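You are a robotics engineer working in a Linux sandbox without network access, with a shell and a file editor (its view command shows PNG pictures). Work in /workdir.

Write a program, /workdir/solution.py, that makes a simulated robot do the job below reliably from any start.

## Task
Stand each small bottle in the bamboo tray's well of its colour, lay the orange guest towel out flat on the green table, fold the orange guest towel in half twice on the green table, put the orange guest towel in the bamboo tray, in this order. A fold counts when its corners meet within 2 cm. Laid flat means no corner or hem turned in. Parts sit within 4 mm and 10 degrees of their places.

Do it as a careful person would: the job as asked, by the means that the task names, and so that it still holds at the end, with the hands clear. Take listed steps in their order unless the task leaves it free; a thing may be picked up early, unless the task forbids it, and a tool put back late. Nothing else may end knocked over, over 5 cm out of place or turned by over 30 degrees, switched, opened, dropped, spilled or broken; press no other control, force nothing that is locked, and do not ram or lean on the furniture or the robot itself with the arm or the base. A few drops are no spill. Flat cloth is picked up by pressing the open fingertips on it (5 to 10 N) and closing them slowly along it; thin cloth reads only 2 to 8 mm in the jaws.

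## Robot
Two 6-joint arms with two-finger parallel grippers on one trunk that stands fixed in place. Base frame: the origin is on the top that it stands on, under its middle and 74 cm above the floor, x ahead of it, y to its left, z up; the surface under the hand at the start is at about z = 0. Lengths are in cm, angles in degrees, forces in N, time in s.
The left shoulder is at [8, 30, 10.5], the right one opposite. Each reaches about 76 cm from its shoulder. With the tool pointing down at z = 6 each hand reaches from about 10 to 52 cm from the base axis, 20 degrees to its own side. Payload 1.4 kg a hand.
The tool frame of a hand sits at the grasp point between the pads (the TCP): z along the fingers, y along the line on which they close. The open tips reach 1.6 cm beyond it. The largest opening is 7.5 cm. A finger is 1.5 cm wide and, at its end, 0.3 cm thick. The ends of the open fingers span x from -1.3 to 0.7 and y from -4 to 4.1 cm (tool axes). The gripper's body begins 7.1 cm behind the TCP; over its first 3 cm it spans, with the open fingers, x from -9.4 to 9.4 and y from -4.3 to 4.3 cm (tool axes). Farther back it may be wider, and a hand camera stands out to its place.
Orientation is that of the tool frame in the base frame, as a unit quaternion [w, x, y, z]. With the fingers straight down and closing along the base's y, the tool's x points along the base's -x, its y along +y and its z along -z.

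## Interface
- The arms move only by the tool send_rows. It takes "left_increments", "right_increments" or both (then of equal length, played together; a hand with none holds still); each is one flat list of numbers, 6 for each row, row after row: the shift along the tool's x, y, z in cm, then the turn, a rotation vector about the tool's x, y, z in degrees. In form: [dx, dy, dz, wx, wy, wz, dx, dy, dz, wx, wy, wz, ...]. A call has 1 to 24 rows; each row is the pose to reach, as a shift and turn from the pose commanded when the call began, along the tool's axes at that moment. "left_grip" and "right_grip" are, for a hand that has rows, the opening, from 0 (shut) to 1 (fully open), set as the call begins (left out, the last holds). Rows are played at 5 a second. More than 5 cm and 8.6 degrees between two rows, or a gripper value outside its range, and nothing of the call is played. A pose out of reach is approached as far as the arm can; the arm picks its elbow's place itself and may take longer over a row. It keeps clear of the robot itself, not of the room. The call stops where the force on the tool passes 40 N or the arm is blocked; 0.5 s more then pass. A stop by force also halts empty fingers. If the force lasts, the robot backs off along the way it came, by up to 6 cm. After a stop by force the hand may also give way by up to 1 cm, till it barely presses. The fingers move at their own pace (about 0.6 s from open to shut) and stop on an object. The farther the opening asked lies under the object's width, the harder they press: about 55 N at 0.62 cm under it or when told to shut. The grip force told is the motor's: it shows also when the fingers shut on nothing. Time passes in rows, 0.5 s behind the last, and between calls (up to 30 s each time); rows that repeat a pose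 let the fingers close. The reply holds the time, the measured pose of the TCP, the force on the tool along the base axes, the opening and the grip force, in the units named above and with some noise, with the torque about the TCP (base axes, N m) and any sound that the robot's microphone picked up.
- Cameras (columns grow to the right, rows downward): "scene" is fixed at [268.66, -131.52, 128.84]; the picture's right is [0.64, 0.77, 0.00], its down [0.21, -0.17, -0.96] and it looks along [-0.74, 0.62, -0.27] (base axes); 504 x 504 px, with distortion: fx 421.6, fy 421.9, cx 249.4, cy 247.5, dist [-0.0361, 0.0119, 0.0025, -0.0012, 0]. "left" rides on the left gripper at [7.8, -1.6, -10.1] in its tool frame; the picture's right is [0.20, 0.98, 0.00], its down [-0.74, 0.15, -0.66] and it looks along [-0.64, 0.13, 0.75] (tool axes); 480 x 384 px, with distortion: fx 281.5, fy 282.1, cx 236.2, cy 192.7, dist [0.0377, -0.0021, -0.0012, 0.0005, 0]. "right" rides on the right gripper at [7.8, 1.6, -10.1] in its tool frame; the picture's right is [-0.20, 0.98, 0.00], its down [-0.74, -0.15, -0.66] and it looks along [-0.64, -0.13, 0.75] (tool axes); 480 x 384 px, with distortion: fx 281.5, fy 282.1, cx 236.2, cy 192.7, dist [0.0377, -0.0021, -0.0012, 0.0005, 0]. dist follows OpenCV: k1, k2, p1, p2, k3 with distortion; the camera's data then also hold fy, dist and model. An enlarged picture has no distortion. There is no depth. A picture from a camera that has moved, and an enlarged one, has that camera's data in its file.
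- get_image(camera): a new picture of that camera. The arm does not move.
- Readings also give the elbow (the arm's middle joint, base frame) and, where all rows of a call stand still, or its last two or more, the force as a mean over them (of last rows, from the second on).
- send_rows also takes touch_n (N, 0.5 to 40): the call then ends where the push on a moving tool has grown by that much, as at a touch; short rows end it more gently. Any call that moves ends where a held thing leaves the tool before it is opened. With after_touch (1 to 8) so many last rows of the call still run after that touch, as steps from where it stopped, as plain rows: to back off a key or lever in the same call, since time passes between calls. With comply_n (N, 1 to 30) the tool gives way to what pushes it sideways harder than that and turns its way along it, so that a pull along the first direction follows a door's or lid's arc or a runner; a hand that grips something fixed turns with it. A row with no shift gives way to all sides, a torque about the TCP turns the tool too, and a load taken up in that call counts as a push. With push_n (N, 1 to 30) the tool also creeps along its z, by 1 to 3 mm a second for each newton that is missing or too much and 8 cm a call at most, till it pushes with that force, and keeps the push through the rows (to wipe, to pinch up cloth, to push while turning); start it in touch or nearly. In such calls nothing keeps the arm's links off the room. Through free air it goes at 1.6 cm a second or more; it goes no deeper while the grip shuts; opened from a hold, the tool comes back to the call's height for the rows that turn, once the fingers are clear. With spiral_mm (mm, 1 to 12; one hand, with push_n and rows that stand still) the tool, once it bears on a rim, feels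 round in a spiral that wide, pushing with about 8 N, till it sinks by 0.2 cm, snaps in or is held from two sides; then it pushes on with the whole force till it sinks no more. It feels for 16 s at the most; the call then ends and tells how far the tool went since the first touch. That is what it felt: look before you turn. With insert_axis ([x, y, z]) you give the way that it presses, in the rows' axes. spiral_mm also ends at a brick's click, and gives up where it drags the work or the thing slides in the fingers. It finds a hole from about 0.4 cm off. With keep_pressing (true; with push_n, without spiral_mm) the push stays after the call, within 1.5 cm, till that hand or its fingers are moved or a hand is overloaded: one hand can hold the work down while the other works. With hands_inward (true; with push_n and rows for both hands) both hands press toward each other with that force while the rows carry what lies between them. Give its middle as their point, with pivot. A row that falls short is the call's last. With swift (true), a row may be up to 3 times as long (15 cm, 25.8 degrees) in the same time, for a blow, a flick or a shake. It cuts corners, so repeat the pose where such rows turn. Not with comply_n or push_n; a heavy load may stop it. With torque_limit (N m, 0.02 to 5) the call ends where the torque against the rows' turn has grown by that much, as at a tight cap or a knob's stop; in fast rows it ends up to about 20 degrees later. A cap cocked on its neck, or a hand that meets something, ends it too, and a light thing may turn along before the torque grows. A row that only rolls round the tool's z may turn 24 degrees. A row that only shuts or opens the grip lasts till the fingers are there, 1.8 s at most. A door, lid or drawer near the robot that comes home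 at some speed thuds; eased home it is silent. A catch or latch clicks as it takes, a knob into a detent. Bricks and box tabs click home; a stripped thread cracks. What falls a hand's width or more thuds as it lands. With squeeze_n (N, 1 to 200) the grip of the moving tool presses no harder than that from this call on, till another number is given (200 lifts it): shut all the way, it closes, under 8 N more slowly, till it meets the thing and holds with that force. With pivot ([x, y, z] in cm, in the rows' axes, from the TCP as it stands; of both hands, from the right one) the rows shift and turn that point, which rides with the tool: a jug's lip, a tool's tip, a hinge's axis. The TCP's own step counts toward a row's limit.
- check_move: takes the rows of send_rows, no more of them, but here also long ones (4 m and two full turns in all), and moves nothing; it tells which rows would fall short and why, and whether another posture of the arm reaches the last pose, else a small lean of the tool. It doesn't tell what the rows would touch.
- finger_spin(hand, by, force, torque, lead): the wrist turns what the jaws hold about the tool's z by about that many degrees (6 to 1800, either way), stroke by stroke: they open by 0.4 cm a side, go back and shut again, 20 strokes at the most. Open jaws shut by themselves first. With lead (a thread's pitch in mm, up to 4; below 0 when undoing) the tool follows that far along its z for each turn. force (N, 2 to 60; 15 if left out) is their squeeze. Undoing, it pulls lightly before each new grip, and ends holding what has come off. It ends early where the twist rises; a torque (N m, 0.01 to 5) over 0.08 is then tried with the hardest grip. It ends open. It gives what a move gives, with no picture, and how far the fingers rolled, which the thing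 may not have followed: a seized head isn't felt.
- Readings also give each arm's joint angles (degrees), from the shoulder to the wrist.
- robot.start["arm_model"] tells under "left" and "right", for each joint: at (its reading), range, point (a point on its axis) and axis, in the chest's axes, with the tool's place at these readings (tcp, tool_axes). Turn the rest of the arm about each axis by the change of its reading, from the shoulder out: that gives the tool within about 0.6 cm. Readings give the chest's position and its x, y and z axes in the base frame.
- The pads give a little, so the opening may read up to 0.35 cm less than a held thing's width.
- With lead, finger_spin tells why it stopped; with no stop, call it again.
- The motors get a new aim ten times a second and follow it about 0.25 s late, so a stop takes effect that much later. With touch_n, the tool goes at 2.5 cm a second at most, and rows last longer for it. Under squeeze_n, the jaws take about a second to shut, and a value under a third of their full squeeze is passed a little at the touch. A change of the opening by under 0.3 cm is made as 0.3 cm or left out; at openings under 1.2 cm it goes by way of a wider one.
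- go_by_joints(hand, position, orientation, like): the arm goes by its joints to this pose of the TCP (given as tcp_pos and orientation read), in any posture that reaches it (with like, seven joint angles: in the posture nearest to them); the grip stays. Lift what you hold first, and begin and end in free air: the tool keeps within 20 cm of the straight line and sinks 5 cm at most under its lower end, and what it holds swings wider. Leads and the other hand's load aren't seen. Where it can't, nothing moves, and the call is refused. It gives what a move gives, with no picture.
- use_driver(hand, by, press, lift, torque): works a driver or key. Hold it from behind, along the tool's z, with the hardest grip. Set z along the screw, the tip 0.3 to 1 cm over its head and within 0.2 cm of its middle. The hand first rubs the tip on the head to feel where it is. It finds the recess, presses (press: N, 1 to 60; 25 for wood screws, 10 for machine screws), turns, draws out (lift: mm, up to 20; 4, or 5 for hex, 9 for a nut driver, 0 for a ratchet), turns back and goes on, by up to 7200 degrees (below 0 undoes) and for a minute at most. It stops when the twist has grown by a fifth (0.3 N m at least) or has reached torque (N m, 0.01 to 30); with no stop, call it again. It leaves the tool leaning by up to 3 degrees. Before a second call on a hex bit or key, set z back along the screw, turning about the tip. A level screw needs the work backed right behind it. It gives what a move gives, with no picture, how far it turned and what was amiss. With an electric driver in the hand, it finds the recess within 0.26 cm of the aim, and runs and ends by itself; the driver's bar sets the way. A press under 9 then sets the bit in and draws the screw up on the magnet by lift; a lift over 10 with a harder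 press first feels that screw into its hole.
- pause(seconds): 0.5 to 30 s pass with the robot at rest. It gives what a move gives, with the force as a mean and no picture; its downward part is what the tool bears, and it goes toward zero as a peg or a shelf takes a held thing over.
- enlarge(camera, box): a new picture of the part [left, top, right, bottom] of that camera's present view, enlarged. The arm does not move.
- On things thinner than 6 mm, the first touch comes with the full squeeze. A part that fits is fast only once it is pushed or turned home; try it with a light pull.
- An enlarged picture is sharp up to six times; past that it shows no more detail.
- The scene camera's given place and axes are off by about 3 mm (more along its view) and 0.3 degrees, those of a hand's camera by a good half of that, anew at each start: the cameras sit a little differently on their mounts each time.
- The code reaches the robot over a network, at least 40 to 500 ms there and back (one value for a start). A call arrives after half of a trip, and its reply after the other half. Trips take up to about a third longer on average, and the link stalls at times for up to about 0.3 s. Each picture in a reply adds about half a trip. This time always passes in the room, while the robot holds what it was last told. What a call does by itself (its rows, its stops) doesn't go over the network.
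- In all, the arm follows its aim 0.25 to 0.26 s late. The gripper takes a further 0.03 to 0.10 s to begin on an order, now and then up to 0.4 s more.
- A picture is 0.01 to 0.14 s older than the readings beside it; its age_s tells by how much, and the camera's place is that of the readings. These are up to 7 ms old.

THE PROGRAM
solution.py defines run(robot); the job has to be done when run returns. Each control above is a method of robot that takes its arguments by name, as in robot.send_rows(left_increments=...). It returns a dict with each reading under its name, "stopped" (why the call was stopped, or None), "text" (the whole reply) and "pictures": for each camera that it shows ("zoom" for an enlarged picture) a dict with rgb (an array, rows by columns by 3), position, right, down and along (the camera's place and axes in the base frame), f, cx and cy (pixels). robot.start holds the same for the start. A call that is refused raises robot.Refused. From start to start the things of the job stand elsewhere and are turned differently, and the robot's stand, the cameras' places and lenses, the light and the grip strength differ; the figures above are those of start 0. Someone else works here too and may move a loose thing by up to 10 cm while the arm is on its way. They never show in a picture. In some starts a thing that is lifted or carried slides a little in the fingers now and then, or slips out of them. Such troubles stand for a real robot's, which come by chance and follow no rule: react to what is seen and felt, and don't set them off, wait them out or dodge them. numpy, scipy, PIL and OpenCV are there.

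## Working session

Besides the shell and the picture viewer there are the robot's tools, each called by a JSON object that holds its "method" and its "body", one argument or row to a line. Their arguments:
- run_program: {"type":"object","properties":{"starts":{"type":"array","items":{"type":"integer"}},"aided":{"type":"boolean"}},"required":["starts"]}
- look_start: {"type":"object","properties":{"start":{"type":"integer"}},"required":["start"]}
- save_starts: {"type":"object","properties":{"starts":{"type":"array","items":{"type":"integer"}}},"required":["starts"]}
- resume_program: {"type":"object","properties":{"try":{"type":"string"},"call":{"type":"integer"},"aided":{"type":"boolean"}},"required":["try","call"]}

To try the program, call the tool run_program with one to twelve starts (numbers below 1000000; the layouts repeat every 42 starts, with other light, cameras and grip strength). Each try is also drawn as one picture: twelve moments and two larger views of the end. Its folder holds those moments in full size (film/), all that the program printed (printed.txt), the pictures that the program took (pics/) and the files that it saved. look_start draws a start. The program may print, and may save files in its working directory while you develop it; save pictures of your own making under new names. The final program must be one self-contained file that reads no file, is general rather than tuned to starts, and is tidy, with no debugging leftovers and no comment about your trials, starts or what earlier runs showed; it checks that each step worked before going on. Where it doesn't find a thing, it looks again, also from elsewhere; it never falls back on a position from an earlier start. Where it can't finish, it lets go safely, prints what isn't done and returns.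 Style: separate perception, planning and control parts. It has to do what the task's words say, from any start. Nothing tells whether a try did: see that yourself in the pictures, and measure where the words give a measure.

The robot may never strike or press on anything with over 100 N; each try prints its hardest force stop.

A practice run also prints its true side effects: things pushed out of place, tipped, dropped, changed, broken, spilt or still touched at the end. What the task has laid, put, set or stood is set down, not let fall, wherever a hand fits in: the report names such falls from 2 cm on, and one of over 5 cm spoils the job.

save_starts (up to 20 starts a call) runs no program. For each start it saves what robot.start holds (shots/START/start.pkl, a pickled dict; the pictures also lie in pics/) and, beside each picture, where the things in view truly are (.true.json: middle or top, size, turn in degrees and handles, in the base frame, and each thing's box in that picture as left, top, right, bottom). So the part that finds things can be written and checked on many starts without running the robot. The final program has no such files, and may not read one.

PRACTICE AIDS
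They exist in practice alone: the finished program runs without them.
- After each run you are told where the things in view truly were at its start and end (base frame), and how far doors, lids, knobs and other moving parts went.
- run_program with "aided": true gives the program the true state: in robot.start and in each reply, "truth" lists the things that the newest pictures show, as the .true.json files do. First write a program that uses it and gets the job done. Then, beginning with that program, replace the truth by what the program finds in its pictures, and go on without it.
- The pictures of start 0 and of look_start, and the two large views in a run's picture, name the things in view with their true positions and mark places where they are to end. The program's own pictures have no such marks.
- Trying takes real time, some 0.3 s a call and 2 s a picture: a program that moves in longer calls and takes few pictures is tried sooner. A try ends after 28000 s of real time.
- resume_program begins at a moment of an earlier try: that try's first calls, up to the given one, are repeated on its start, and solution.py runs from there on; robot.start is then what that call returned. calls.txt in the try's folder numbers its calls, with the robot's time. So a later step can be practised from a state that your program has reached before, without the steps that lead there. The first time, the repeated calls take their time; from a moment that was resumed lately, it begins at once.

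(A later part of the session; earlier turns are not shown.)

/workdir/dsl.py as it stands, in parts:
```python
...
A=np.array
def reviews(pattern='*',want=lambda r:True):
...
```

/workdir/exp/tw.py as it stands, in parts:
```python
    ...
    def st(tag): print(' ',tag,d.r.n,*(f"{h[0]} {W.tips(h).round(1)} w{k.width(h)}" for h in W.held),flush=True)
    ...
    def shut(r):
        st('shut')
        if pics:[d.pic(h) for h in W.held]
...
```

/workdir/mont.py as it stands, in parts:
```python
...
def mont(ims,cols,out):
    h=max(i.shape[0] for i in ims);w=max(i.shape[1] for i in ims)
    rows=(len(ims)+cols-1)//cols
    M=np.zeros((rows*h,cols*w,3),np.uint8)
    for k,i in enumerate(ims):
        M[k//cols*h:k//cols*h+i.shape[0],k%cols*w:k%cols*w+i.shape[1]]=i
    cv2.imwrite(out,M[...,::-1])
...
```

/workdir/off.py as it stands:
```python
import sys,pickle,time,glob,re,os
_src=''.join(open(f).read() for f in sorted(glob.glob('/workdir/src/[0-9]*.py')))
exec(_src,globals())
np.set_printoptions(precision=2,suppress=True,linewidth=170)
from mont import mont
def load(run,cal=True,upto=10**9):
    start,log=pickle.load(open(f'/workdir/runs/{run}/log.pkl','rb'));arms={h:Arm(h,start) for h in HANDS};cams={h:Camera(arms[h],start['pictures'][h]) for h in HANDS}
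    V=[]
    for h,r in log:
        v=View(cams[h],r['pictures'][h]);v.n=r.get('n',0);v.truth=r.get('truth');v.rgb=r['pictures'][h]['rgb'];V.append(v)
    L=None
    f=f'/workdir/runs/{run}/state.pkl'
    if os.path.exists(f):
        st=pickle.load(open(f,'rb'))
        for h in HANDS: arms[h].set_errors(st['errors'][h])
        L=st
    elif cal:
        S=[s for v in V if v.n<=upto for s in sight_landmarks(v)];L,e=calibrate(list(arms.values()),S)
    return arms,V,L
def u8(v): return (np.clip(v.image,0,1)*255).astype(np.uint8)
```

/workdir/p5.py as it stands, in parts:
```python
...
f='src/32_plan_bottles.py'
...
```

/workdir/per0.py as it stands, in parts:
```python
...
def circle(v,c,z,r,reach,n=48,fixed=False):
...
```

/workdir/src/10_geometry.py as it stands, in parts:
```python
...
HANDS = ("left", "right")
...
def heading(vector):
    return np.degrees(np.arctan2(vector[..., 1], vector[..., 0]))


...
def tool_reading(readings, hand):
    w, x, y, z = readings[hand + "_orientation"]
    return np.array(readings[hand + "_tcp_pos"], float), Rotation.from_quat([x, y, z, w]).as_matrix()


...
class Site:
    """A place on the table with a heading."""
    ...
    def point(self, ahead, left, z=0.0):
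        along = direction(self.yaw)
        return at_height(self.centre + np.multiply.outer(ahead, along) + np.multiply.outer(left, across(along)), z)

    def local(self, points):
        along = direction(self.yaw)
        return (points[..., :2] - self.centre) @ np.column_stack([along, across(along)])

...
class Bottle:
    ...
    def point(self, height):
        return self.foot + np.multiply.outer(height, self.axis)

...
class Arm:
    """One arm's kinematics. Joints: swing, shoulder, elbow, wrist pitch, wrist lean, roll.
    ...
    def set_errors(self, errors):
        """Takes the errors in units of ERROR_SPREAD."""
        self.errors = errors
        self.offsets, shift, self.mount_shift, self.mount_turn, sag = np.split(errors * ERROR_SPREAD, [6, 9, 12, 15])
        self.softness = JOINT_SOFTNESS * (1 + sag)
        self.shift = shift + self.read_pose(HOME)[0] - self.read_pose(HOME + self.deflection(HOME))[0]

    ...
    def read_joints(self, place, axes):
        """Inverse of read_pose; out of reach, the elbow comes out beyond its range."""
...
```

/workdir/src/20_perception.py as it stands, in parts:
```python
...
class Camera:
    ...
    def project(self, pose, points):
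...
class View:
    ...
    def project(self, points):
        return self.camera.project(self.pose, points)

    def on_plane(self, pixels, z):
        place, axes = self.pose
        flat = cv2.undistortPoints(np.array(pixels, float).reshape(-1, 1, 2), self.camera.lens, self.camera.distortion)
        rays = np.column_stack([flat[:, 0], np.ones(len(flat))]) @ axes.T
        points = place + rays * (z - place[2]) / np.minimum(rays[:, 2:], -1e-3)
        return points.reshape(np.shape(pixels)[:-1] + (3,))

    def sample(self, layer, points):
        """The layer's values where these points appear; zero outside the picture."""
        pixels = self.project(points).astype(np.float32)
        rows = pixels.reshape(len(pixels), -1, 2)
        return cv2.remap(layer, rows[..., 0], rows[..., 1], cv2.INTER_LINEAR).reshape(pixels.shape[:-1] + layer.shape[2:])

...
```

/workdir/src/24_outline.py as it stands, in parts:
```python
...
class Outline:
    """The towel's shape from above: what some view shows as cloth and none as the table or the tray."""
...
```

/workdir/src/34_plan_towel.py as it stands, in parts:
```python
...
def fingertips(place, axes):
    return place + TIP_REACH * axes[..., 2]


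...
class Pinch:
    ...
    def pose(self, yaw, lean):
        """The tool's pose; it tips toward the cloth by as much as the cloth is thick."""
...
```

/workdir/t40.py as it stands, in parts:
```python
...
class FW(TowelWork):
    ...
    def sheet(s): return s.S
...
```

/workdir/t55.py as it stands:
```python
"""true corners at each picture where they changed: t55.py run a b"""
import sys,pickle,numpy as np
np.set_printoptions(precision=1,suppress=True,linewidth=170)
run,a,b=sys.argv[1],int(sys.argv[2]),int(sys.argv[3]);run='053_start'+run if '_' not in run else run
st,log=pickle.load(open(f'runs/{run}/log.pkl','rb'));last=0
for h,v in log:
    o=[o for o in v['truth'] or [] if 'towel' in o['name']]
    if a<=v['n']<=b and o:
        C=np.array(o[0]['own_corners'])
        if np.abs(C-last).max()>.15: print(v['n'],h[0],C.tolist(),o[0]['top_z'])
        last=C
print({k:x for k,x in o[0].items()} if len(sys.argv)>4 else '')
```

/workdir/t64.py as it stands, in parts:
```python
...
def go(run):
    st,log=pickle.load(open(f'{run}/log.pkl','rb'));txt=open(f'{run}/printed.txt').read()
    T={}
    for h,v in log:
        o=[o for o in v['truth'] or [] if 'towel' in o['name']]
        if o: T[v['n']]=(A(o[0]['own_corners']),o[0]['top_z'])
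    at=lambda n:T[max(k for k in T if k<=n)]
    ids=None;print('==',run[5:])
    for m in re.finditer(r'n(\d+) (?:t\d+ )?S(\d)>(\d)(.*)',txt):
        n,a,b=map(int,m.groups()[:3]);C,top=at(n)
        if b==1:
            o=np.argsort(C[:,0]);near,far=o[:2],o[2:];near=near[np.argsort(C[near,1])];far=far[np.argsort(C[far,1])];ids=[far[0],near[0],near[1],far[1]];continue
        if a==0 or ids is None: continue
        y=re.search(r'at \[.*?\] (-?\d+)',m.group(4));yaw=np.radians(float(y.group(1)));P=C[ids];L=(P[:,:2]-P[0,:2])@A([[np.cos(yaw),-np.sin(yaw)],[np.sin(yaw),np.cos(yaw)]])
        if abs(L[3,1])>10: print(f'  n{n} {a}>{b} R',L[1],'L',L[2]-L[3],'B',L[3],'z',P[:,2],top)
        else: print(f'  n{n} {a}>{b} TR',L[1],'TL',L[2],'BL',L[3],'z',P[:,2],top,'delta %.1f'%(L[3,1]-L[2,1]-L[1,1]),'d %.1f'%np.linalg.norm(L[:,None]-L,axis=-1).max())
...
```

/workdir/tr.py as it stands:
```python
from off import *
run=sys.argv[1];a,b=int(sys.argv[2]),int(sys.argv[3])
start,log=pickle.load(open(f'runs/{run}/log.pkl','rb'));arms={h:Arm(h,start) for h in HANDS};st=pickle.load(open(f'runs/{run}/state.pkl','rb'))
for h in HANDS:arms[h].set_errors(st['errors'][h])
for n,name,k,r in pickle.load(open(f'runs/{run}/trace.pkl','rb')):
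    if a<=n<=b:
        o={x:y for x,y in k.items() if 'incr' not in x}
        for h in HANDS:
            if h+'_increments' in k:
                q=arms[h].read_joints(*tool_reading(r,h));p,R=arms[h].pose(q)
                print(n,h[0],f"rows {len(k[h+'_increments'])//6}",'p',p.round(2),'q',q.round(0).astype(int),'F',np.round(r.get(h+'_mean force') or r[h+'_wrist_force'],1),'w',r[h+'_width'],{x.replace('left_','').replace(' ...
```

```bash
cd /workdir; python3 t55.py 054_start55 525 604; python3 tr.py 054_start55 528 560 | cut -c1-170; ls runs/054_start55/pics | tail -40 | tr '\n' ' '
```

```text
526 r [[47.4, -16.7, 0.9], [47.0, -15.3, 0.3], [35.2, 9.5, 0.4], [36.2, 7.8, 1.8]] 2.0
547 l [[47.2, -16.2, 0.8], [46.8, -15.1, 0.3], [43.7, -9.1, 8.3], [43.8, -8.6, 9.9]] 9.9
561 r [[47.8, -16.8, 0.7], [47.4, -15.7, 0.3], [46.8, -14.9, 2.6], [48.2, -17.4, 1.2]] 3.1
599 l [[49.5, 14.2, 1.4], [49.6, 14.7, 0.9], [50.3, 16.9, 2.8], [49.5, 13.7, 1.9]] 3.7

529 l rows 11 p [33.91  7.88 11.28] q [-29  21  85  71 -10  51] F [-2.   0.6 -0.7] w 4.1 {'grip': 0.55} 
530 r rows 14 p [17.56 -0.28 11.1 ] q [ 73  12  93  68 -19 -46] F [0.9 3.4 0.1] w 4.1 {'grip': 0.55} 
533 l rows 6 p [33.73  7.67  3.51] q [-29  23  99  54 -10  51] F [ 0.1 -0.2  1. ] w 4.1  
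533 r rows 6 p [17.89 -0.13  3.35] q [ 73  16 107  51 -19 -46] F [-1.1 -0.9  0.6] w 4.1  
534 l rows 3 p [33.7   7.73  2.85] q [-29  24  99  54 -10  51] F [ 0.5 -0.1  0.5] w 4.1  
534 r rows 3 p [17.89 -0.19  2.83] q [ 73  16 107  50 -19 -46] F [-0.2  0.1  0.2] w 4.1  
535 l rows 8 p [33.6   7.65  1.91] q [-29  25 101  51 -10  52] F [1.6 0.8 5.8] w 4.1 {'push_n': 7.0, 'insert_axis': [0.07, 0.15, 0.99]} 
535 r rows 8 p [17.92 -0.21  2.36] q [ 73  17 108  49 -19 -46] F [-0.6  0.6  6.9] w 4.09 {'push_n': 7.0, 'insert_axis': [0.07, 0.15, 0.99]} 
536 l rows 3 p [33.61  7.24  1.91] q [-30  25 100  52 -11  52] F [-0.7  2.3  5.7] w 3.09 {'grip': 0.41} 
537 l rows 3 p [33.59  6.74  1.97] q [-30  26  98  53 -11  52] F [-1.8  2.8  6.6] w 1.96 {'grip': 0.27} 
538 l rows 3 p [33.77  6.06  2.29] q [-31  27  97  53 -12  53] F [ 1.1  4.3 12.4] w 0.48 {'grip': 0.0} 
539 r rows 3 p [18.03 -0.34  2.25] q [ 72  16 109  48 -18 -45] F [-2.1  1.8  8.5] w 3.09 {'grip': 0.41} 
540 r rows 3 p [18.28 -0.76  2.27] q [ 72  15 110  48 -19 -45] F [-2.1  3.4  8.4] w 1.89 {'grip': 0.27} 
541 r rows 3 p [18.59 -1.28  2.36] q [ 71  15 111  48 -18 -44] F [-2.4  3.3 10.6] w 0.41 {'grip': 0.0} 
542 l rows 4 p [33.77  6.06  2.29] q [-31  27  97  53 -12  53] F [ 0.4  4.  12.6] w 0.48 {'grip': 0.0} 
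542 r rows 4 p [18.6  -1.28  2.36] q [ 71  15 111  48 -18 -44] F [-2.1  1.9 10.1] w 0.41 {'grip': 0.0} 
543 l rows 4 p [34.05  6.12  3.  ] q [-31  27  95  55 -10  53] F [ 0.4  0.6 -1.6] w 0.48  
543 r rows 4 p [18.66 -1.52  3.48] q [ 71  14 109  51 -19 -44] F [ 0.5  0.5 -0.2] w 0.38  
544 l rows 3 p [33.87  6.16  4.74] q [-31  25  94  58 -11  53] F [ 1.1 -1.2 -0.1] w 0.48  
544 r rows 3 p [18.57 -1.4   4.9 ] q [ 71  13 107  54 -19 -44] F [-0.1  0.1 -1.2] w 0.38  
545 l rows 8 p [38.94 -3.17  8.72] q [-37  50  44  81 -12  57] F [ 3.3 -2.2  0.4] w 0.48  
545 r rows 8 p [22.68 -9.81  8.54] q [ 50  -4 116  55  -6 -30] F [0.2 1.2 0.5] w 0.36  
546 l rows 6 p [41.56 -9.37 10.02] q [-40  51  42  68 -14  60] F [-3.1  3.6 -1.6] w 0.48  
546 r rows 6 p [ 25.47 -16.2    9.96] q [ 32 -10 119  58  -1 -24] F [1.9 2.1 0.5] w 0.36  
549 l rows 5 p [ 42.48 -11.44   7.5 ] q [-41  54  41  62 -13  62] F [-5.3  5.  -1. ] w 0.48  
549 r rows 5 p [ 26.63 -18.75   7.67] q [ 24  -8 123  54   4 -13] F [1.8 2.4 0.5] w 0.36  
550 l rows 5 p [ 43.16 -13.22   5.32] q [-43  57  42  57 -11  63] F [ 0.1 -0.8  1. ] w 0.48  
550 r rows 5 p [ 27.41 -20.75   5.47] q [ 19  -6 126  50   5  -7] F [0.3 0.1 0.7] w 0.36  
551 l rows 4 p [ 43.59 -14.19   4.19] q [-43  58  41  54 -11  64] F [-0.5 -0.3  1.6] w 0.41  
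551 r rows 4 p [ 27.97 -21.7    4.25] q [ 15  -4 127  47   6  -4] F [-0.6  0.1  2.2] w 0.36  
552 l rows 3 p [ 43.83 -14.46   4.2 ] q [-43  58  43  52 -11  64] F [ 2.8 -2.9  1.5] w 4.09 {'grip': 0.55} 
552 r rows 3 p [ 27.83 -21.71   4.2 ] q [ 15  -4 127  47   7  -4] F [-0.3  0.2  0. ] w 4.07 {'grip': 0.55} 
553 l rows 4 p [ 44.58 -15.67   6.44] q [-44  59  37  53 -11  64] F [-0.7  1.4  0. ] w 4.1  
553 r rows 4 p [ 28.48 -23.16   6.77] q [ 12  -5 122  54   7  -1] F [-0.7  0.9 -0.8] w 4.07  
554 l rows 5 p [ 44.46 -15.72  13.04] q [-44  50  41  51 -12  65] F [ 4.5 -2.8  1.2] w 4.1  
555 l rows 19 p [28.35 39.97 18.54] q [25 -4 93 81  0  0] F [1.5 1.  1.1] w 7.5 {'grip': 1.0} 
556 r rows 4 p [ 28.49 -23.21  12.9 ] q [ 12  -6 110  68   7   0] F [-1.8 -0.2 -1.3] w 4.07  
557 r rows 8 p [ 27.95 -39.79  18.58] q [-25  -5  95  80   0   0] F [ 0.5 -0.3  0. ] w 7.48 {'grip': 1.0} 
558 l rows 3 p [27.74 39.71 18.15] q [25 -5 96 80  0  0] F [-0.4 -0.7  0.1] w 7.5 {'grip': 1.0} 
559 r rows 11 p [ 37.74 -18.09  22.08] q [ -2   9  87  77  39 -59] F [ 2.  -1.2  0. ] w 7.48 {'grip': 1.0} 
560 r rows 1 p [ 37.77 -18.07  22.07] q [ -2   9  87  77  39 -59] F [ 1.3 -0.8  0.5] w 7.48  
587_right.json 587_right.png 602_left.json 602_left.png 603_right.json 603_right.png 616_right.json 616_right.png 619_right.json 619_right.png 622_zoom.json 622_zoom.png 625_left.json 625_left.png 628_left.json 628_left.png 632_left.json 632_left.png 636_left.json 636_left.png 656_left.json 656_left.png 660_left.json 660_left.png 662_zoom.json 662_zoom.png 665_left.json 665_left.png 668_left.json 668_left.png 672_left.json 672_left.png o_342.png o_392.png o_427.png o_471.png o_502.png o_527.png o_565.png o_604.png 
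```

```bash
cd /workdir; export OMP_NUM_THREADS=1; cat dsl.py ds.py mont.py; ls ds | head -50 | tr '\n' ' '
```

```text
from off import *
A=np.array
def reviews(pattern='*',want=lambda r:True):
    for f in sorted(glob.glob(f'/workdir/ds/{pattern}.pkl')):
        D=pickle.load(open(f,'rb'));R=[r for r in D['reviews'] if want(r)]
        if not R: continue
        start=D['start'];arms={h:Arm(h,start) for h in HANDS};cams={h:Camera(arms[h],start['pictures'][h]) for h in HANDS}
        for h in HANDS: arms[h].set_errors(D['state']['errors'][h])
        mk=lambda L:[View(cams[h],r['pictures'][h]) for h,r in L]
        tv=mk(D['table']);table=TableMap(tv);tray=Tray(D['state']['wells'],tv)
        for r in R:
            T=[o for h,v in r['views'] for o in v['truth'] or [] if 'towel' in o['name']]
            if not T: continue
            yield dict(r,run=os.path.basename(f)[:-4],V=mk(r['views']),table=table,tray=tray,arms=arms,C=A(T[-1]['own_corners']),truth=T[-1],site=Site(*D['site']),state=D['state'])
def picture(o,marks=(),half=26,ppc=8,text='',c=None,extra=()):
    c=o.border.mean(0) if c is None else c;g=plane_grid(c,half,1/ppc,.3)[::-1,::-1]
    best=max(o.views,key=lambda v:v.sample(v.mask('towel'),at_height(FINE_CELLS[o.mask][::50],.3)).sum())
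    im=np.ascontiguousarray((np.clip(best.sample(best.image,g),0,1)*255).astype(np.uint8))
    px=lambda p:np.round(np.stack([(c[1]+half-A(p)[...,1])*ppc,(c[0]+half-A(p)[...,0])*ppc],-1)).astype(np.int32)
    for p,h in zip(px(o.border[::2]),o.from_ground(o.border[::2])>.8):
        if 0<=p.min() and p.max()<len(im): im[p[1],p[0]]=(255,0,255) if h else (0,0,255)
    for i,p in enumerate(marks): cv2.circle(im,tuple(px(p).tolist()),2,(0,0,0),-1)
    for p in extra: cv2.circle(im,tuple(px(p).tolist()),4,(255,255,255),1)
    cv2.putText(im,text,(3,14),0,.45,(255,255,255),1);return im
"""builds ds/RUN.pkl: the pictures of each towel review with the truth. ds.py run..."""
import sys,pickle,re,os,glob,numpy as np
os.makedirs('ds',exist_ok=True)
for run in sys.argv[1:]:
    run=os.path.basename(run.rstrip('/'))
    if not os.path.exists(f'runs/{run}/trace.pkl'): continue
    txt=open(f'runs/{run}/printed.txt').read()
    revs=[(int(a),int(b),int(c)) for a,b,c in re.findall(r' n(\d+) t\d+ S(\d)>(\d)',txt)]
    if not revs: continue
    start,log=pickle.load(open(f'runs/{run}/log.pkl','rb'));st=pickle.load(open(f'runs/{run}/state.pkl','rb'));T=pickle.load(open(f'runs/{run}/trace.pkl','rb'))
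    m=re.search(r'bottles done (\d+)',txt);n0=int(m[1]) if m else 0
    first=min(int(f[-7:-4]) if f[-8]=='_' else int(f[-8:-4]) for f in glob.glob(f'runs/{run}/pics/o_*.png'))
    grips=[t[0] for t in T if min(t[2].get('left_grip',1),t[2].get('right_grip',1))<.9]
    out=[dict(n=first,was=-1,now=0,views=[(h,r) for h,r in log if n0<r['n']<=first][-2:])];prev=first
    for n,a,b in revs:
        lo=max([g for g in grips if g<n]+[prev]);prev=n
        out.append(dict(n=n,was=a,now=b,views=[(h,r) for h,r in log if lo<r['n']<=n]))
    site=re.search(r'site \[(.*)\] (-?\d+)',txt)
    pickle.dump(dict(start={k:v for k,v in start.items() if k!='truth'},state=st,table=[(h,r) for h,r in log if n0<r['n']<=first],reviews=out,site=(np.array(site[1].split(),float),float(site[2]))),open(f'ds/{run}.pkl','wb'))
    print(run,[(r['n'],r['was'],r['now'],len(r['views'])) for r in out])
import sys,pickle,numpy as np,cv2
def mont(ims,cols,out):
    h=max(i.shape[0] for i in ims);w=max(i.shape[1] for i in ims)
    rows=(len(ims)+cols-1)//cols
    M=np.zeros((rows*h,cols*w,3),np.uint8)
    for k,i in enumerate(ims):
        M[k//cols*h:k//cols*h+i.shape[0],k%cols*w:k%cols*w+i.shape[1]]=i
    cv2.imwrite(out,M[...,::-1])
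if __name__=='__main__':
    cam=sys.argv[1]; ss=[int(a) for a in sys.argv[2:]]
    ims=[]
    for s in ss:
        i=pickle.load(open(f'shots/{s}/start.pkl','rb'))['pictures'][cam]['rgb'].copy()
        cv2.putText(i,str(s),(5,20),0,0.7,(255,255,0),2); ims.append(i)
    mont(ims,3,f'view/m_{cam}.png')
053_start0.pkl 053_start11.pkl 053_start16.pkl 053_start22.pkl 053_start28.pkl 053_start32.pkl 053_start37.pkl 053_start39.pkl 053_start4.pkl 053_start7.pkl 
```

```bash
cd /workdir; sed -n 1,313p src/20_perception.py
```

```text
# ======================================================================================
# Perception: pictures, bottles, wells and the calibration from them
# ======================================================================================

LOG_CHANNELS = np.array([[1 / 3, -0.5, 1.0], [1 / 3, 1.0, 0.0], [1 / 3, -0.5, -1.0]], np.float32)
TABLE_SHADE = np.array([-0.5, 0.185, 0.075])
COLOURS = {"yellow": (33, 68, 0.56), "green": (92, 150, 0.46), "blue": (200, 245, 0.38),
           "purple": (255, 305, 0.36), "pink": (310, 360, 0.18)}
SHADES = {**COLOURS, "table": (66, 150, 0.12, 0.4, 0.3), "towel": (4, 31, 0.45), "bamboo": (31, 52, 0.3),
          "label": (-1, 70, -1, 0.25, 0.55), "ground": (60, 170, 0.1, 0.7, 0.12)}
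PICTURE_SIZE = np.array([480, 384])


def to_hsv(image):
    return cv2.cvtColor(image, cv2.COLOR_RGB2HSV).transpose(2, 0, 1)


def shade_mask(hsv, hue_low, hue_high, least_saturation, most_saturation=1.1, least_value=0.15):
    hue, saturation, value = hsv
    return ((hue > hue_low) & (hue < hue_high) & (saturation > least_saturation)
            & (saturation < most_saturation) & (value > least_value))


class Camera:
    """A hand's camera; it keeps the white balance that it finds from the table's colour."""

    def __init__(self, arm, picture):
        self.arm = arm
        self.lens = np.array([[picture["f"], 0, picture["cx"]], [0, picture["fy"], picture["cy"]], [0, 0, 1.0]])
        self.distortion = np.array(picture["dist"], float)
        self.table = TABLE_SHADE

    def balanced(self, rgb):
        """The picture with its brightness, warmth and strength of colour set by the table's."""
        logs = np.log((rgb.astype(np.float32) + 3) / 258) @ LOG_CHANNELS
        light, green, warm = np.moveaxis(cv2.blur(logs, (5, 5)), -1, 0)
        table = (light > -1.2) & (green > 0.075) & (green < 0.33) & (np.abs(warm - TABLE_SHADE[2]) < 0.27)
        if table.mean() > 0.04:
            self.table = np.median(logs[table], axis=0)
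        strength = np.clip(TABLE_SHADE[1] / self.table[1], 0.75, 1.8)
        logs = (logs - self.table) * [1, strength, strength] + TABLE_SHADE
        return np.exp(logs @ np.linalg.inv(LOG_CHANNELS)).astype(np.float32)

    def project(self, pose, points):
        local = (np.asarray(points, float) - pose[0]) @ pose[1]
        x, y = np.moveaxis(local[..., :2] / np.maximum(local[..., 2:], 1e-3), -1, 0)
        k1, k2, p1, p2, k3 = self.distortion
        square = np.minimum(x * x + y * y, 2.0)
        radial = 1 + square * (k1 + square * (k2 + square * k3))
        bent = np.stack([x * radial + 2 * p1 * x * y + p2 * (square + 2 * x * x),
                         y * radial + 2 * p2 * x * y + p1 * (square + 2 * y * y)], -1)
        bent[(local[..., 2] < 1) | (square >= 2.0)] = 9.0
        return bent * np.diag(self.lens)[:2] + self.lens[:2, 2]


class View:
    """One picture; its pose follows the arm's calibration as that improves. `lit` leaves out the black fingers."""

    def __init__(self, camera, picture):
        self.camera = camera
        self.joints = camera.arm.picture_joints(picture)
        self.image = camera.balanced(picture["rgb"])
        self.hsv = to_hsv(cv2.GaussianBlur(self.image, (0, 0), 0.7))
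        self.lit = 1 - cv2.dilate(opened(self.hsv[2] < np.where(self.hsv[1] < 0.35, 0.46, 0.3), 4).astype(np.float32), round_kernel(3))

    @property
    def pose(self):
        return self.camera.arm.camera(self.joints)

    def mask(self, shade):
        """The pixels of a shade. Bamboo in shadow is nearly orange, but darker and yellower than the towel."""
        mask = shade_mask(self.hsv, *SHADES[shade])
        if shade in ("yellow", "bamboo"):
            mask &= (self.hsv[0] + 45 * self.hsv[1] > 74) == (shade == "yellow")
        if shade == "towel" and mask.any():
            hue, _, value = np.median(self.hsv[:, mask & (self.hsv[2] >= np.median(self.hsv[2][mask]))], axis=1)
            mask &= (self.hsv[0] < hue + 5) | (self.hsv[2] > 0.8 * value)
        return mask * (self.lit if shade in ("towel", "ground", "bamboo") else np.float32(1))

    def project(self, points):
        return self.camera.project(self.pose, points)

    def on_plane(self, pixels, z):
        place, axes = self.pose
        flat = cv2.undistortPoints(np.array(pixels, float).reshape(-1, 1, 2), self.camera.lens, self.camera.distortion)
        rays = np.column_stack([flat[:, 0], np.ones(len(flat))]) @ axes.T
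        points = place + rays * (z - place[2]) / np.minimum(rays[:, 2:], -1e-3)
        return points.reshape(np.shape(pixels)[:-1] + (3,))

    def sample(self, layer, points):
        """The layer's values where these points appear; zero outside the picture."""
        pixels = self.project(points).astype(np.float32)
        rows = pixels.reshape(len(pixels), -1, 2)
        return cv2.remap(layer, rows[..., 0], rows[..., 1], cv2.INTER_LINEAR).reshape(pixels.shape[:-1] + layer.shape[2:])

    def patches(self, shade, z, least_pixels=12):
        """Where the patches of a shade lie on a level plane, within the arms' reach."""
        joined = cv2.dilate(self.mask(shade).astype(np.uint8), np.ones((5, 5), np.uint8))
        count, labels, _, centres = cv2.connectedComponentsWithStats(joined)
        sizes = np.bincount(labels.ravel(), self.mask(shade).ravel(), count)
        places = [self.on_plane(centres[i], z) for i in np.argsort(-sizes)[:4] if sizes[i] >= least_pixels]
        return [place for place in places if 0 < place[0] < 70 and abs(place[1]) < 75]


def plane_grid(centre, reach, step, z):
    ticks = np.arange(-reach, reach + step / 2, step)
    return at_height(np.stack(np.meshgrid(centre[0] + ticks, centre[1] + ticks, indexing="ij"), -1), z)


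def disc_kernel(inner, outer, step):
    ticks = np.arange(-round(outer / step), round(outer / step) + 1) * step
    radii = np.hypot(*np.meshgrid(ticks, ticks))
    kernel = ((radii >= inner) & (radii <= outer)).astype(np.float32)
    return kernel / kernel.sum()


def fit_circle(view, centre, radius, usable=None, rays=48):
    """Moves a level circle onto the edge near it; gives its centre and the share of it that fits."""
    spokes = at_height(direction(np.arange(rays) * 360 / rays), 0)
    model = np.column_stack([spokes[:, :2], np.ones(rays)])
    growth, index = 0.0, np.arange(rays)
    for reach in (0.3, 0.24, 0.22):
        ticks = np.linspace(-reach, reach, 25)
        profile = view.sample(view.image, centre + spokes[:, None] * (radius + growth + ticks)[:, None])
        slope = norm(ndimage.gaussian_filter1d(profile, 1.5, axis=1, order=1))
        peak = slope[:, 1:-1].argmax(axis=1) + 1
        before, top, after = (slope[index, peak + k] for k in (-1, 0, 1))
        between = np.clip(0.5 * (before - after) / np.minimum(before - 2 * top + after, -1e-9), -1, 1)
        misses = ticks[peak] + between * (ticks[1] - ticks[0])
        valid = (top >= before) & (top >= after) & (profile.max(axis=2).min(axis=1) > 0.02)
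        if usable is not None:
            valid &= usable(centre, spokes)
        change = np.zeros(3)
        for tolerance in (reach, 0.12, 0.06, 0.05):
            weights = valid * np.minimum(top / (np.median(top) + 1e-9), 1) / (1 + ((misses - model @ change) / tolerance) ** 2)
            change = np.linalg.solve(model.T @ (model * weights[:, None]) + np.diag([0.01, 0.01, 2.0]),
                                     model.T @ (weights * misses) - [0, 0, 2.0 * growth])
        centre, growth = centre + [change[0], change[1], 0], growth + change[2]
    return centre, np.mean(valid & (np.abs(misses - model @ change) < 0.07))


def find_cap(view, colour, z, near=None, reach=6.0):
    """The centre of the cap of a standing bottle, whose top is at this height, or None."""
    mask = view.mask(colour)
    brightness = mask * view.hsv[2]
    spokes = at_height(direction(np.arange(0, 360, 15)), 0)
    found = []
    for centre in view.patches(colour, z, 40) if near is None else [near]:
        grid = plane_grid(centre, reach, 0.1, z)
        places = grid[cv2.filter2D(view.sample(mask, grid), -1, disc_kernel(0, 0.9, 0.1)) > 0.93][:30000]
        if len(places):
            inner, outer = (view.sample(brightness, places[:, None] + spokes * (CAP_RADIUS + by)) for by in (-0.17, 0.17))
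            away = spokes[:, :2] @ ((places - view.pose[0])[:, :2] / (view.pose[0][2] - z)).T
            clear_behind = 1 - (view.sample(mask, places[:, None] + spokes * 1.5) * np.clip(away.T * 4 - 0.8, 0, 1)).mean(axis=1) * 4
            scores = np.clip((inner - outer) / inner.mean(axis=1)[:, None] / 0.15, -1, 1).mean(axis=1) + clear_behind + inner.mean(axis=1)
            found.append((scores.max(), places[scores.argmax()]))
    if not found:
        return None
    centre, share = fit_circle(view, max(found, key=lambda entry: entry[0])[1], CAP_RADIUS)
    rim = view.sample(view.hsv[2], centre + spokes * (CAP_RADIUS + 0.4))
    return centre if share > 0.6 and rim.min() > 0 else None


def find_well(view, colour, near=None, reach=4.0, least_share=0.7):
    """The centre of the mouth of the well with a ring of this colour, or None."""
    mask = view.mask(colour)
    found = []
    for centre in view.patches(colour, TRAY_TOP) if near is None else [near]:
        grid = plane_grid(centre, reach + RING_RADIUS, 0.1, TRAY_TOP)
        seen = view.sample(mask, grid)
        scores = (cv2.filter2D(seen, -1, disc_kernel(WELL_RADIUS + 0.1, RING_RADIUS - 0.1, 0.1), borderType=0)
                  - cv2.filter2D(seen, -1, disc_kernel(0, WELL_RADIUS - 0.2, 0.1), borderType=0))
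        found.append((scores.max(), grid.reshape(-1, 3)[scores.argmax()]))
    score, centre = max(found, key=lambda entry: entry[0], default=(0, None))
    if score < 0.35:
        return None

    def open_rim(centre, spokes):
        return ((view.sample(mask, centre + spokes * (WELL_RADIUS + 0.25)) > 0.2)
                & (view.sample(mask, centre + spokes * (WELL_RADIUS - 0.3)) < 0.5))

    centre, share = fit_circle(view, centre, WELL_RADIUS, open_rim)
    return centre if share > least_share else None


def cap_height(view, colour, held):
    """How far up a held bottle's axis its cap ends, by its far rim, its colour and its label; None if they don't fit."""
    arm = view.camera.arm
    near = unit(arm.camera_place - held.axis * (arm.camera_place @ held.axis))
    spokes = direction(np.arange(-40, 41, 10)) @ [near, np.cross(held.axis, near)]
    heights = BOTTLE_HEIGHT + np.arange(-2.5, 0.8, 0.04)
    place, axes = arm.pose(view.joints)

    def arcs(layer, below, radius):
        return view.sample(layer, place + (held.point(heights - below)[:, None] + radius * spokes) @ axes.T)

    logs, mask = np.log(view.image + 0.03), view.mask(colour)
    rim = np.minimum(norm(arcs(logs, 0, 0.15 - CAP_RADIUS) - arcs(logs, 0, -0.15 - CAP_RADIUS)), 1)
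    head = np.mean([arcs(mask, below, CAP_RADIUS) for below in (0.5, 1.2)] + [arcs(mask, below, BOTTLE_RADIUS) for below in (2.2, 2.9)], axis=0)
    scores = (rim + head - arcs(mask, 3.9, BOTTLE_RADIUS) / 2).mean(axis=1)
    return np.median(heights[scores > scores.max() - 0.05]) if scores.max() > 1.3 else None


def triangulate(origins, targets):
    """The point nearest to the lines of sight, and its distance from each."""
    rays = unit(targets - origins)
    squash = np.eye(3) - rays[:, :, None] * rays[:, None]
    point = np.linalg.lstsq(squash.sum(axis=0), np.einsum("nij,nj->i", squash, origins), rcond=None)[0]
    return point, norm(np.einsum("nij,nj->ni", squash, point - origins))


def find_standing_bottle(views, colour, near):
    """The bottle near a place, if several views agree on a cap at the height of one that stands."""
    cap, reach = at_height(near, BOTTLE_HEIGHT + GREY_TRAY_FLOOR), 10.0
    for _ in range(2):
        seen = [(view.pose[0], find_cap(view, colour, cap[2], cap, reach)) for view in views]
        seen = np.array([pair for pair in seen if pair[1] is not None])
        if len(seen) < 2:
            return None
        cap, misses = triangulate(seen[:, 0], seen[:, 1])
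        while misses.max() > 0.35 and len(seen) > 2:
            seen = np.delete(seen, misses.argmax(), axis=0)
            cap, misses = triangulate(seen[:, 0], seen[:, 1])
        levels = np.array([0.0, GREY_TRAY_FLOOR, TRAY_FLOOR, TRAY_TOP]) + BOTTLE_HEIGHT
        level = levels[np.abs(levels - cap[2]).argmin()]
        if misses.max() > 0.35 or abs(level - cap[2]) > 1.0:
            return None
        cap, reach = at_height(cap, level), 2.5
    return bottle_under(cap)


def find_lying_bottle(views, colour, near):
    """The bottle near a place, matched by its coloured head and its label as they look from above."""
    step, height = 0.2, BOTTLE_RADIUS + 0.5
    grid = plane_grid(near, 12, step, height)
    heads, labels = (np.mean([view.sample(view.mask(shade), grid) for view in views], axis=0) for shade in (colour, "label"))
    offsets = plane_grid((0, 0), 5, step, 0)[..., :2]
    found = []
    for yaw in range(0, 360, 4):
        length, side = offsets @ direction(yaw) + BOTTLE_HEIGHT / 2, np.abs(offsets @ across(direction(yaw)))
        within = side < np.where(length > 6.2, CAP_RADIUS, BOTTLE_RADIUS)
        foot, label, head = (within & (length > low) & (length < high)
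                             for low, high in itertools.pairwise((0, LABEL_FOOT, LABEL_TOP, BOTTLE_HEIGHT)))
        kernel = np.where(head, 1.0, np.where(foot, 0.2, -0.5)) / head.sum()
        scores = cv2.filter2D(heads, -1, kernel, borderType=0) + cv2.filter2D(labels, -1, 0.4 * label / label.sum(), borderType=0)
        axis = at_height(direction(yaw), 0)
        found.append((scores.max(), Bottle(grid.reshape(-1, 3)[scores.argmax()] - axis * BOTTLE_HEIGHT / 2, axis)))
    score, bottle = max(found, key=lambda entry: entry[0])
    return bottle if score > 0.55 else None


@dataclass
class Sighting:
    view: View
    name: tuple
    pixel: np.ndarray
    height: float

    def place(self):
        return self.view.on_plane(self.pixel, self.height)


def sight_landmarks(view):
    """The wells and the caps of the bottles in the grey tray that this view shows."""
    places = {}
    for colour in COLOURS:
        places["well", colour] = find_well(view, colour)
        places["cap", colour] = find_cap(view, colour, GREY_TRAY_FLOOR + BOTTLE_HEIGHT)
    return [Sighting(view, name, view.project(place), place[2]) for name, place in places.items() if place is not None]


def agreed_places(sightings):
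    """For each landmark, the place that lies nearest to all its sightings."""
    places = {}
    for name in {sighting.name for sighting in sightings}:
        seen = np.array([sighting.place() for sighting in sightings if sighting.name == name])
        places[name] = seen[np.minimum(norm(seen[:, None] - seen), 8).sum(axis=1).argmin()]
    return places


def calibrate(arms, sightings):
    """Fits joint offsets, camera mounts and landmarks; gives the landmarks and each miss in pixels."""
    guess = agreed_places(sightings)
    names = sorted(guess)
    which = np.array([names.index(sighting.name) for sighting in sightings])
    heights = np.array([guess[name][2] for name in names])
    unknowns = len(ERROR_SPREAD) * len(arms)
    groups = []
    for arm in arms:
        own = [i for i, sighting in enumerate(sightings) if sighting.view.camera.arm is arm]
        if own:
            groups.append((sightings[own[0]].view.camera, own, np.array([sightings[i].view.joints for i in own])))
    pixels = np.array([sighting.pixel for sighting in sightings])

    def landmarks(values):
        return at_height(values[unknowns:].reshape(-1, 2), heights)

    def misses(values):
        for arm, errors in zip(arms, values[:unknowns].reshape(len(arms), -1)):
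            arm.set_errors(errors)
        shown = np.zeros_like(pixels)
        for camera, own, joints in groups:
            place, axes = camera.arm.camera(joints)
            shown[own] = camera.project((place[:, None], axes), landmarks(values)[which[own], None])[:, 0]
        return shown - pixels

    values = np.concatenate([arm.errors for arm in arms] + [guess[name][:2] for name in names])
    for tolerance in (40.0, 15.0, 5.0, 2.0, 1.2, 1.2):
        weights = 0.8 / max(tolerance / 4, 1) / np.sqrt(1 + (norm(misses(values)) / tolerance) ** 2)
        values = least_squares(lambda tried: np.concatenate([(misses(tried) * weights[:, None]).ravel(),
                                                             tried[:unknowns]]), values, max_nfev=8).x
    return dict(zip(names, landmarks(values))), norm(misses(values))
```

```bash
cd /workdir; export OMP_NUM_THREADS=1; python3 ds.py runs/054_start* >/dev/null; cat > t65.py <<'E'
from dsl import *
ims=[]
for r in reviews(sys.argv[1],lambda r:r['was']==2 and r['now']==3):
    o=Outline(r['V'],r['table'],4);S=o.sheet(25)
    for v in r['V'][:2]:
        u,w=np.mgrid[13:-13:-.09,10:-10:-.09];g=S.point(u,w,2.3)
        im=np.ascontiguousarray((np.clip(v.sample(v.image,g),0,1)*255).astype(np.uint8))
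        for c in r['C']:
            p=S.local(v.on_plane(v.project(c),2.3));cv2.circle(im,(int((10-p[1])/.09),int((13-p[0])/.09)),2,(0,0,0),-1)
        cv2.putText(im,r['run'][9:]+' '+str(A([*S.local(v.pose[0]),v.pose[0][2]]).round().astype(int)),(2,12),0,.4,(255,255,255),1);ims.append(im)
mont(ims[:24],8,'view/a.png')
E
python3 t65.py '054*'
```

```text
(no output)
```

View /workdir/view/a.png

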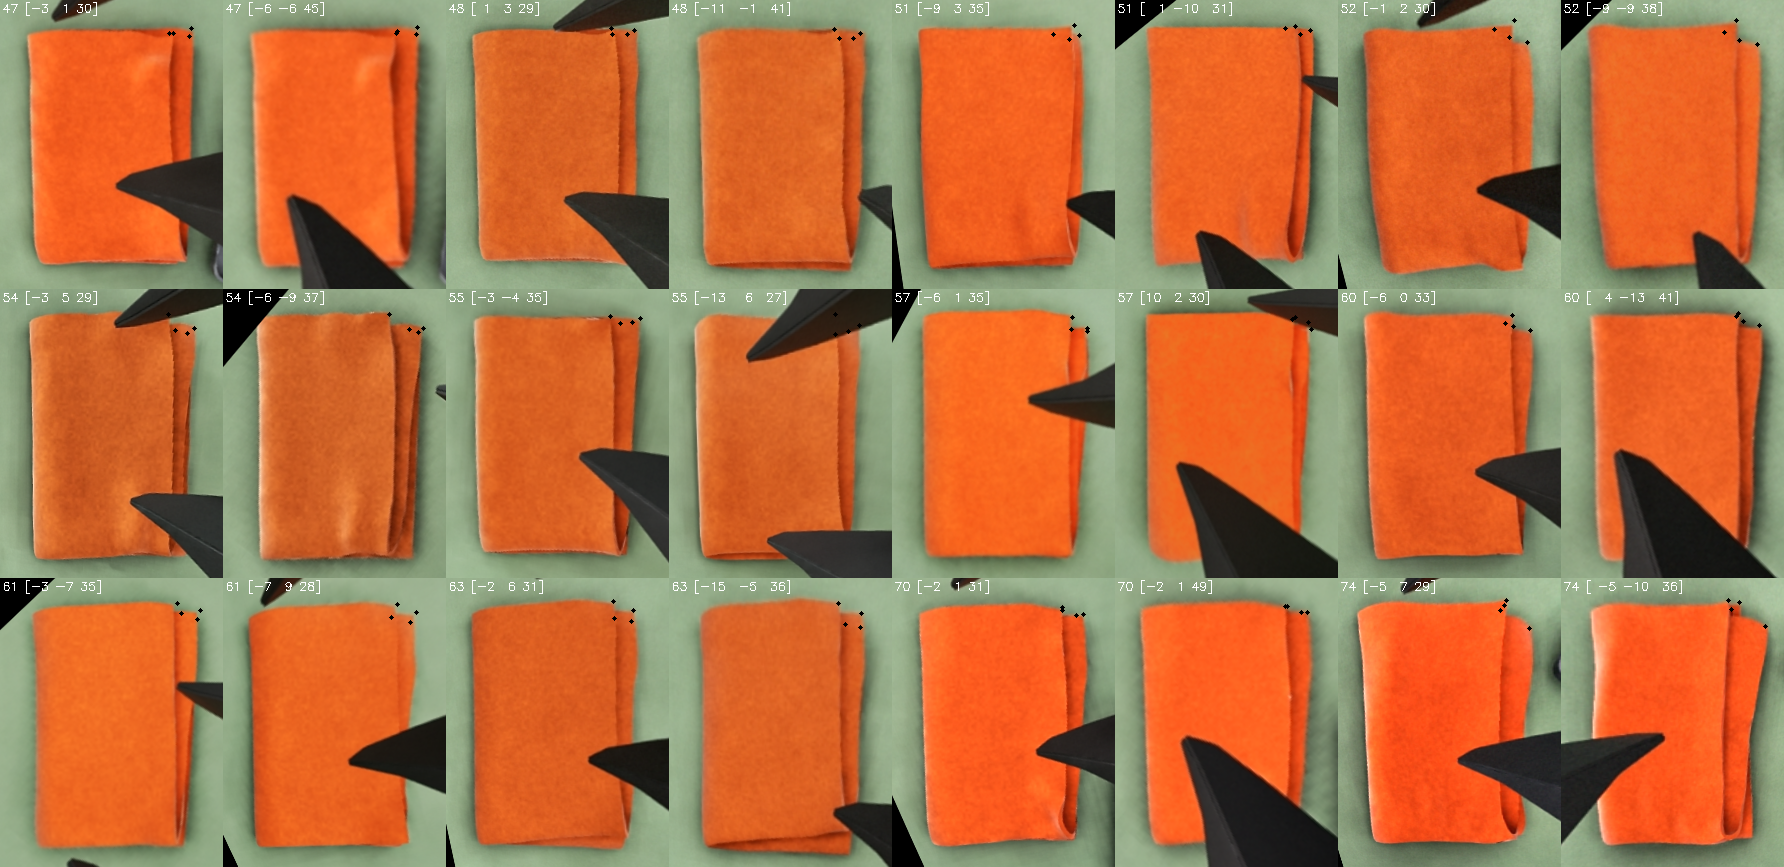

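```bash
cd /workdir; export OMP_NUM_THREADS=1; cat > t66.py <<'E'
"""fold 2: fingertips at pinch and release against the true corners"""
from off import *
A=np.array
np.set_printoptions(precision=1,suppress=True,linewidth=190,floatmode='fixed',sign=' ')
for run in sys.argv[1:]:
    run=run.rstrip('/');start,log=pickle.load(open(f'{run}/log.pkl','rb'));txt=open(f'{run}/printed.txt').read();TR=pickle.load(open(f'{run}/trace.pkl','rb'))
    arms={h:Arm(h,start) for h in HANDS};st=pickle.load(open(f'{run}/state.pkl','rb'))
    for h in HANDS:arms[h].set_errors(st['errors'][h])
    T={v['n']:A(o['own_corners']) for h,v in log for o in v['truth'] or [] if 'towel' in o['name']};at=lambda n:T[max(k for k in T if k<=n)]
    prev=None
    for m in re.finditer(r'n(\d+) (?:t\d+ )?S(\d)>(\d)(.*)',txt):
        n,a,b=map(int,m.groups()[:3]);C=at(n)
        if b==1: o=np.argsort(C[:,0]);near,far=o[:2],o[2:];near=near[np.argsort(C[near,1])];far=far[np.argsort(C[far,1])];ids=[far[0],near[0],near[1],far[1]]
        if (a,b)==(2,3):
            P0=at(prev)[ids];P=C[ids];yaw=heading(P0[3]-P0[0])-90;S=Site(P0[0,:2],yaw);f=lambda p:A([*S.local(p),p[2]])
            calls=[t for t in TR if prev<t[0]<=n];tip=lambda t,h:f(fingertips(*arms[h].pose(arms[h].read_joints(*tool_reading(t[3],h)))))
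            push=[t for t in calls if 'push_n' in t[2]][-1];i=calls.index(push);shut=[t for t in calls[i:] if t[2].get('left_grip')==0 and t[2].get('right_grip')==0][0]
            j=[j for j,t in enumerate(calls) if t[0]>shut[0] and t[2].get('left_grip',0)>.4][0];rel=calls[j-1]
            print(run[5:],'pre TL',f(P0[2]),'BL',f(P0[3]),'push',tip(push,'left'),'shut',tip(shut,'left'),'w',rel[3]['left_width'],rel[3]['right_width'])
            print('      rel',tip(rel,'left'),tip(rel,'right'),'F',A(rel[3]['left_wrist_force']),'BR',f(P[0]),'TR',f(P[1])[:2],'TL',f(P[2])[:2],'BL',f(P[3])[:2],'flaps',(tip(rel,'left')[1]-A([f(P[2])[1],f(P[3])[1]])))
        prev=n
E
python3 t66.py runs/053_start{0,4,7,22,28} runs/054_start*
```

```text
053_start0 pre TL [  0.7  25.9   1.4] BL [-0.0 27.4  1.3] push [-1.8 26.5  0.4] shut [-2.2 25.1  0.5] w 0.41 0.41
      rel [-1.9  2.2  2.7] [-20.3   3.4   2.7] F [-2.6  0.1  0.5] BR [-0.3 -0.5  0.3] TR [-0.6 -1.7] TL [-0.0 -1.9] BL [ 0.2 -0.1] flaps [ 4.1  2.2]
053_start4 pre TL [  0.6  25.8   1.4] BL [-0.0 27.4  0.8] push [-1.2 26.2  0.5] shut [-0.9 24.4  0.6] w 0.41 0.41
      rel [-1.5  2.1  2.7] [-19.9   2.8   2.7] F [-6.5  4.9 -1.5] BR [-0.3 -0.3  0.3] TR [-0.0 -1.8] TL [ 0.2 -2.0] BL [-0.3 -0.1] flaps [ 4.1  2.2]
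053_start7 pre TL [  0.8  26.1   1.4] BL [  0.0  27.5   1.0] push [-1.9 26.5  0.5] shut [-2.4 25.2  0.6] w 0.43 0.43
      rel [-2.3  2.4  3.0] [-20.6   3.0   2.6] F [-5.8  5.2  0.6] BR [ 0.6  0.4  0.3] TR [ 0.3 -0.8] TL [ 0.9 -1.5] BL [ 0.3  0.2] flaps [ 3.9  2.2]
053_start22 pre TL [  1.8  25.9   1.6] BL [  0.0  27.6   0.7] push [-0.6 25.0  0.5] shut [-1.2 23.6  0.6] w 0.46 0.44
      rel [-1.6  1.9  2.7] [-20.2   3.0   2.8] F [ 2.3 -4.4  1.2] BR [ 0.3  0.3  0.3] TR [ 0.7 -1.0] TL [ 0.3 -3.2] BL [-1.3 -2.1] flaps [ 5.1  4.0]
053_start28 pre TL [  0.3  26.0   0.9] BL [-0.0 27.5  0.3] push [-1.1 26.4  0.3] shut [-0.7 24.6  0.4] w 0.41 0.35
      rel [-2.2  1.5  2.8] [-20.3   3.9   2.7] F [-3.6  4.1 -0.6] BR [-0.2 -1.0  0.3] TR [-0.7 -2.2] TL [-0.9 -2.8] BL [-0.7 -0.4] flaps [ 4.3  2.0]
054_start47 pre TL [  0.2  25.5   1.7] BL [-0.0 27.2  0.8] push [-2.6 26.1  0.5] shut [-3.2 24.6  0.7] w 0.4 0.49
      rel [-2.9  1.3  2.7] [-19.8   3.0   2.7] F [ 3.0 -1.5  2.7] BR [-0.1 -0.3  0.3] TR [-0.6 -2.1] TL [-0.2 -2.1] BL [-1.0 -0.1] flaps [ 3.4  1.5]
054_start48 pre TL [  0.4  25.4   1.6] BL [  0.0  27.7   0.3] push [-2.4 26.0  0.4] shut [-2.9 24.4  0.5] w 0.39 0.42
      rel [-2.5  0.9  3.0] [-19.4   2.8   2.7] F [-4.1  1.6 -0.8] BR [ 0.1 -0.7  0.3] TR [-0.0 -2.0] TL [ 0.2 -2.6] BL [ 0.1 -0.1] flaps [ 3.5  1.0]
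054_start51 pre TL [-0.2 24.8  2.4] BL [  0.0  27.6   0.3] push [-2.4 26.1  0.3] shut [-3.0 24.7  0.5] w 0.52 0.41
      rel [-2.9  1.5  2.7] [-19.4   3.2   2.6] F [-6.2  3.0 -0.7] BR [ 0.3 -0.3  0.3] TR [-0.5 -1.7] TL [-0.2 -2.7] BL [-0.5 -1.6] flaps [ 4.2  3.1]
054_start52 pre TL [-0.8 26.1  1.1] BL [  0.0  27.3   1.2] push [-2.7 26.2  0.5] shut [-3.3 24.8  0.6] w 0.44 0.41
      rel [-2.8  1.4  2.8] [-19.7   2.8   2.8] F [-4.6  3.5 -0.4] BR [ 0.7  0.8  0.3] TR [-0.4 -0.5] TL [-1.0 -2.2] BL [ 0.4 -0.5] flaps [ 3.6  1.9]
054_start54 pre TL [-1.0 25.4  2.3] BL [  0.0  27.6   0.3] push [-2.9 26.3  0.4] shut [-3.6 25.1  0.8] w 0.43 0.38
      rel [-3.0  1.6  2.8] [-19.6   2.6   2.7] F [-1.2  0.6  0.5] BR [-0.2 -1.1  0.3] TR [-0.7 -1.9] TL [-0.6 -2.4] BL [ 0.4  0.4] flaps [ 4.0  1.1]
054_start55 pre TL [  0.2  25.5   1.8] BL [  0.0  27.5   0.4] push [-2.5 26.3  0.3] shut [-3.0 24.7  0.7] w 0.41 0.36
      rel [-2.7  1.8  2.8] [-19.7   2.6   2.7] F [-0.5 -0.3  1.6] BR [ 0.2 -0.5  0.3] TR [ 0.1 -1.7] TL [ 0.2 -2.4] BL [-0.0  0.4] flaps [ 4.2  1.3]
054_start57 pre TL [  0.0  25.8   1.3] BL [  0.0  27.4   1.1] push [-2.4 26.6  0.6] shut [-3.1 24.9  1.1] w 0.38 0.42
      rel [-2.9  1.5  2.8] [-19.1   3.3   2.8] F [-0.2 -1.7  1.2] BR [ 0.2  0.1  0.3] TR [-0.2 -1.2] TL [-0.8 -0.8] BL [ 0.4  0.5] flaps [ 2.3  1.0]
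054_start60 pre TL [-1.0 26.5  1.0] BL [  0.0  27.3   1.5] push [-2.8 26.3  0.4] shut [-3.4 25.0  0.5] w 0.45 0.41
      rel [-2.9  1.9  2.8] [-19.3   3.0   2.7] F [-3.4  2.6 -1.4] BR [ 0.2  0.6  0.3] TR [-0.4 -0.1] TL [-0.9 -1.7] BL [ 0.2  0.1] flaps [ 3.6  1.8]
054_start61 pre TL [  0.0  25.8   1.1] BL [  0.0  27.5   1.1] push [-3.0 26.4  0.4] shut [-3.5 25.0  0.5] w 0.43 0.4
      rel [-2.8  1.5  2.9] [-19.2   3.1   2.6] F [-2.2 -0.4  0.7] BR [ 0.4 -0.6  0.3] TR [-0.5 -2.0] TL [ 0.1 -2.4] BL [ 0.7 -0.3] flaps [ 3.9  1.8]
054_start63 pre TL [  0.1  25.6   1.4] BL [  0.0  27.3   1.2] push [-2.8 26.3  0.5] shut [-3.3 24.7  0.7] w 0.42 0.36
      rel [-2.9  1.2  2.8] [-19.3   3.1   2.8] F [ 5.1 -4.0  0.4] BR [-0.1 -0.9  0.3] TR [-0.6 -2.3] TL [ 0.2 -2.4] BL [ 0.9 -0.3] flaps [ 3.6  1.5]
054_start70 pre TL [  0.2  25.8   1.4] BL [-0.0 27.5  1.2] push [-1.9 26.3  0.4] shut [-1.7 24.7  0.5] w 0.44 0.32
      rel [-3.2  1.3  2.6] [-19.8   4.2   2.7] F [ 1.2 -1.9  1.5] BR [-0.1 -0.8  0.3] TR [-0.9 -2.0] TL [-1.1 -2.5] BL [-0.5 -0.4] flaps [ 3.7  1.7]
054_start74 pre TL [-0.9 27.2  1.4] BL [-0.0 27.0  0.6] push [-3.1 26.5  0.4] shut [-3.8 25.0  0.9] w 0.34 0.4
      rel [-3.1  2.6  2.9] [-20.0   3.9   2.5] F [-5.5  6.9 -0.3] BR [ 0.7  0.1  0.4] TR [-0.1  0.8] TL [-1.8 -2.1] BL [-0.1  0.9] flaps [ 4.7  1.6]
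```

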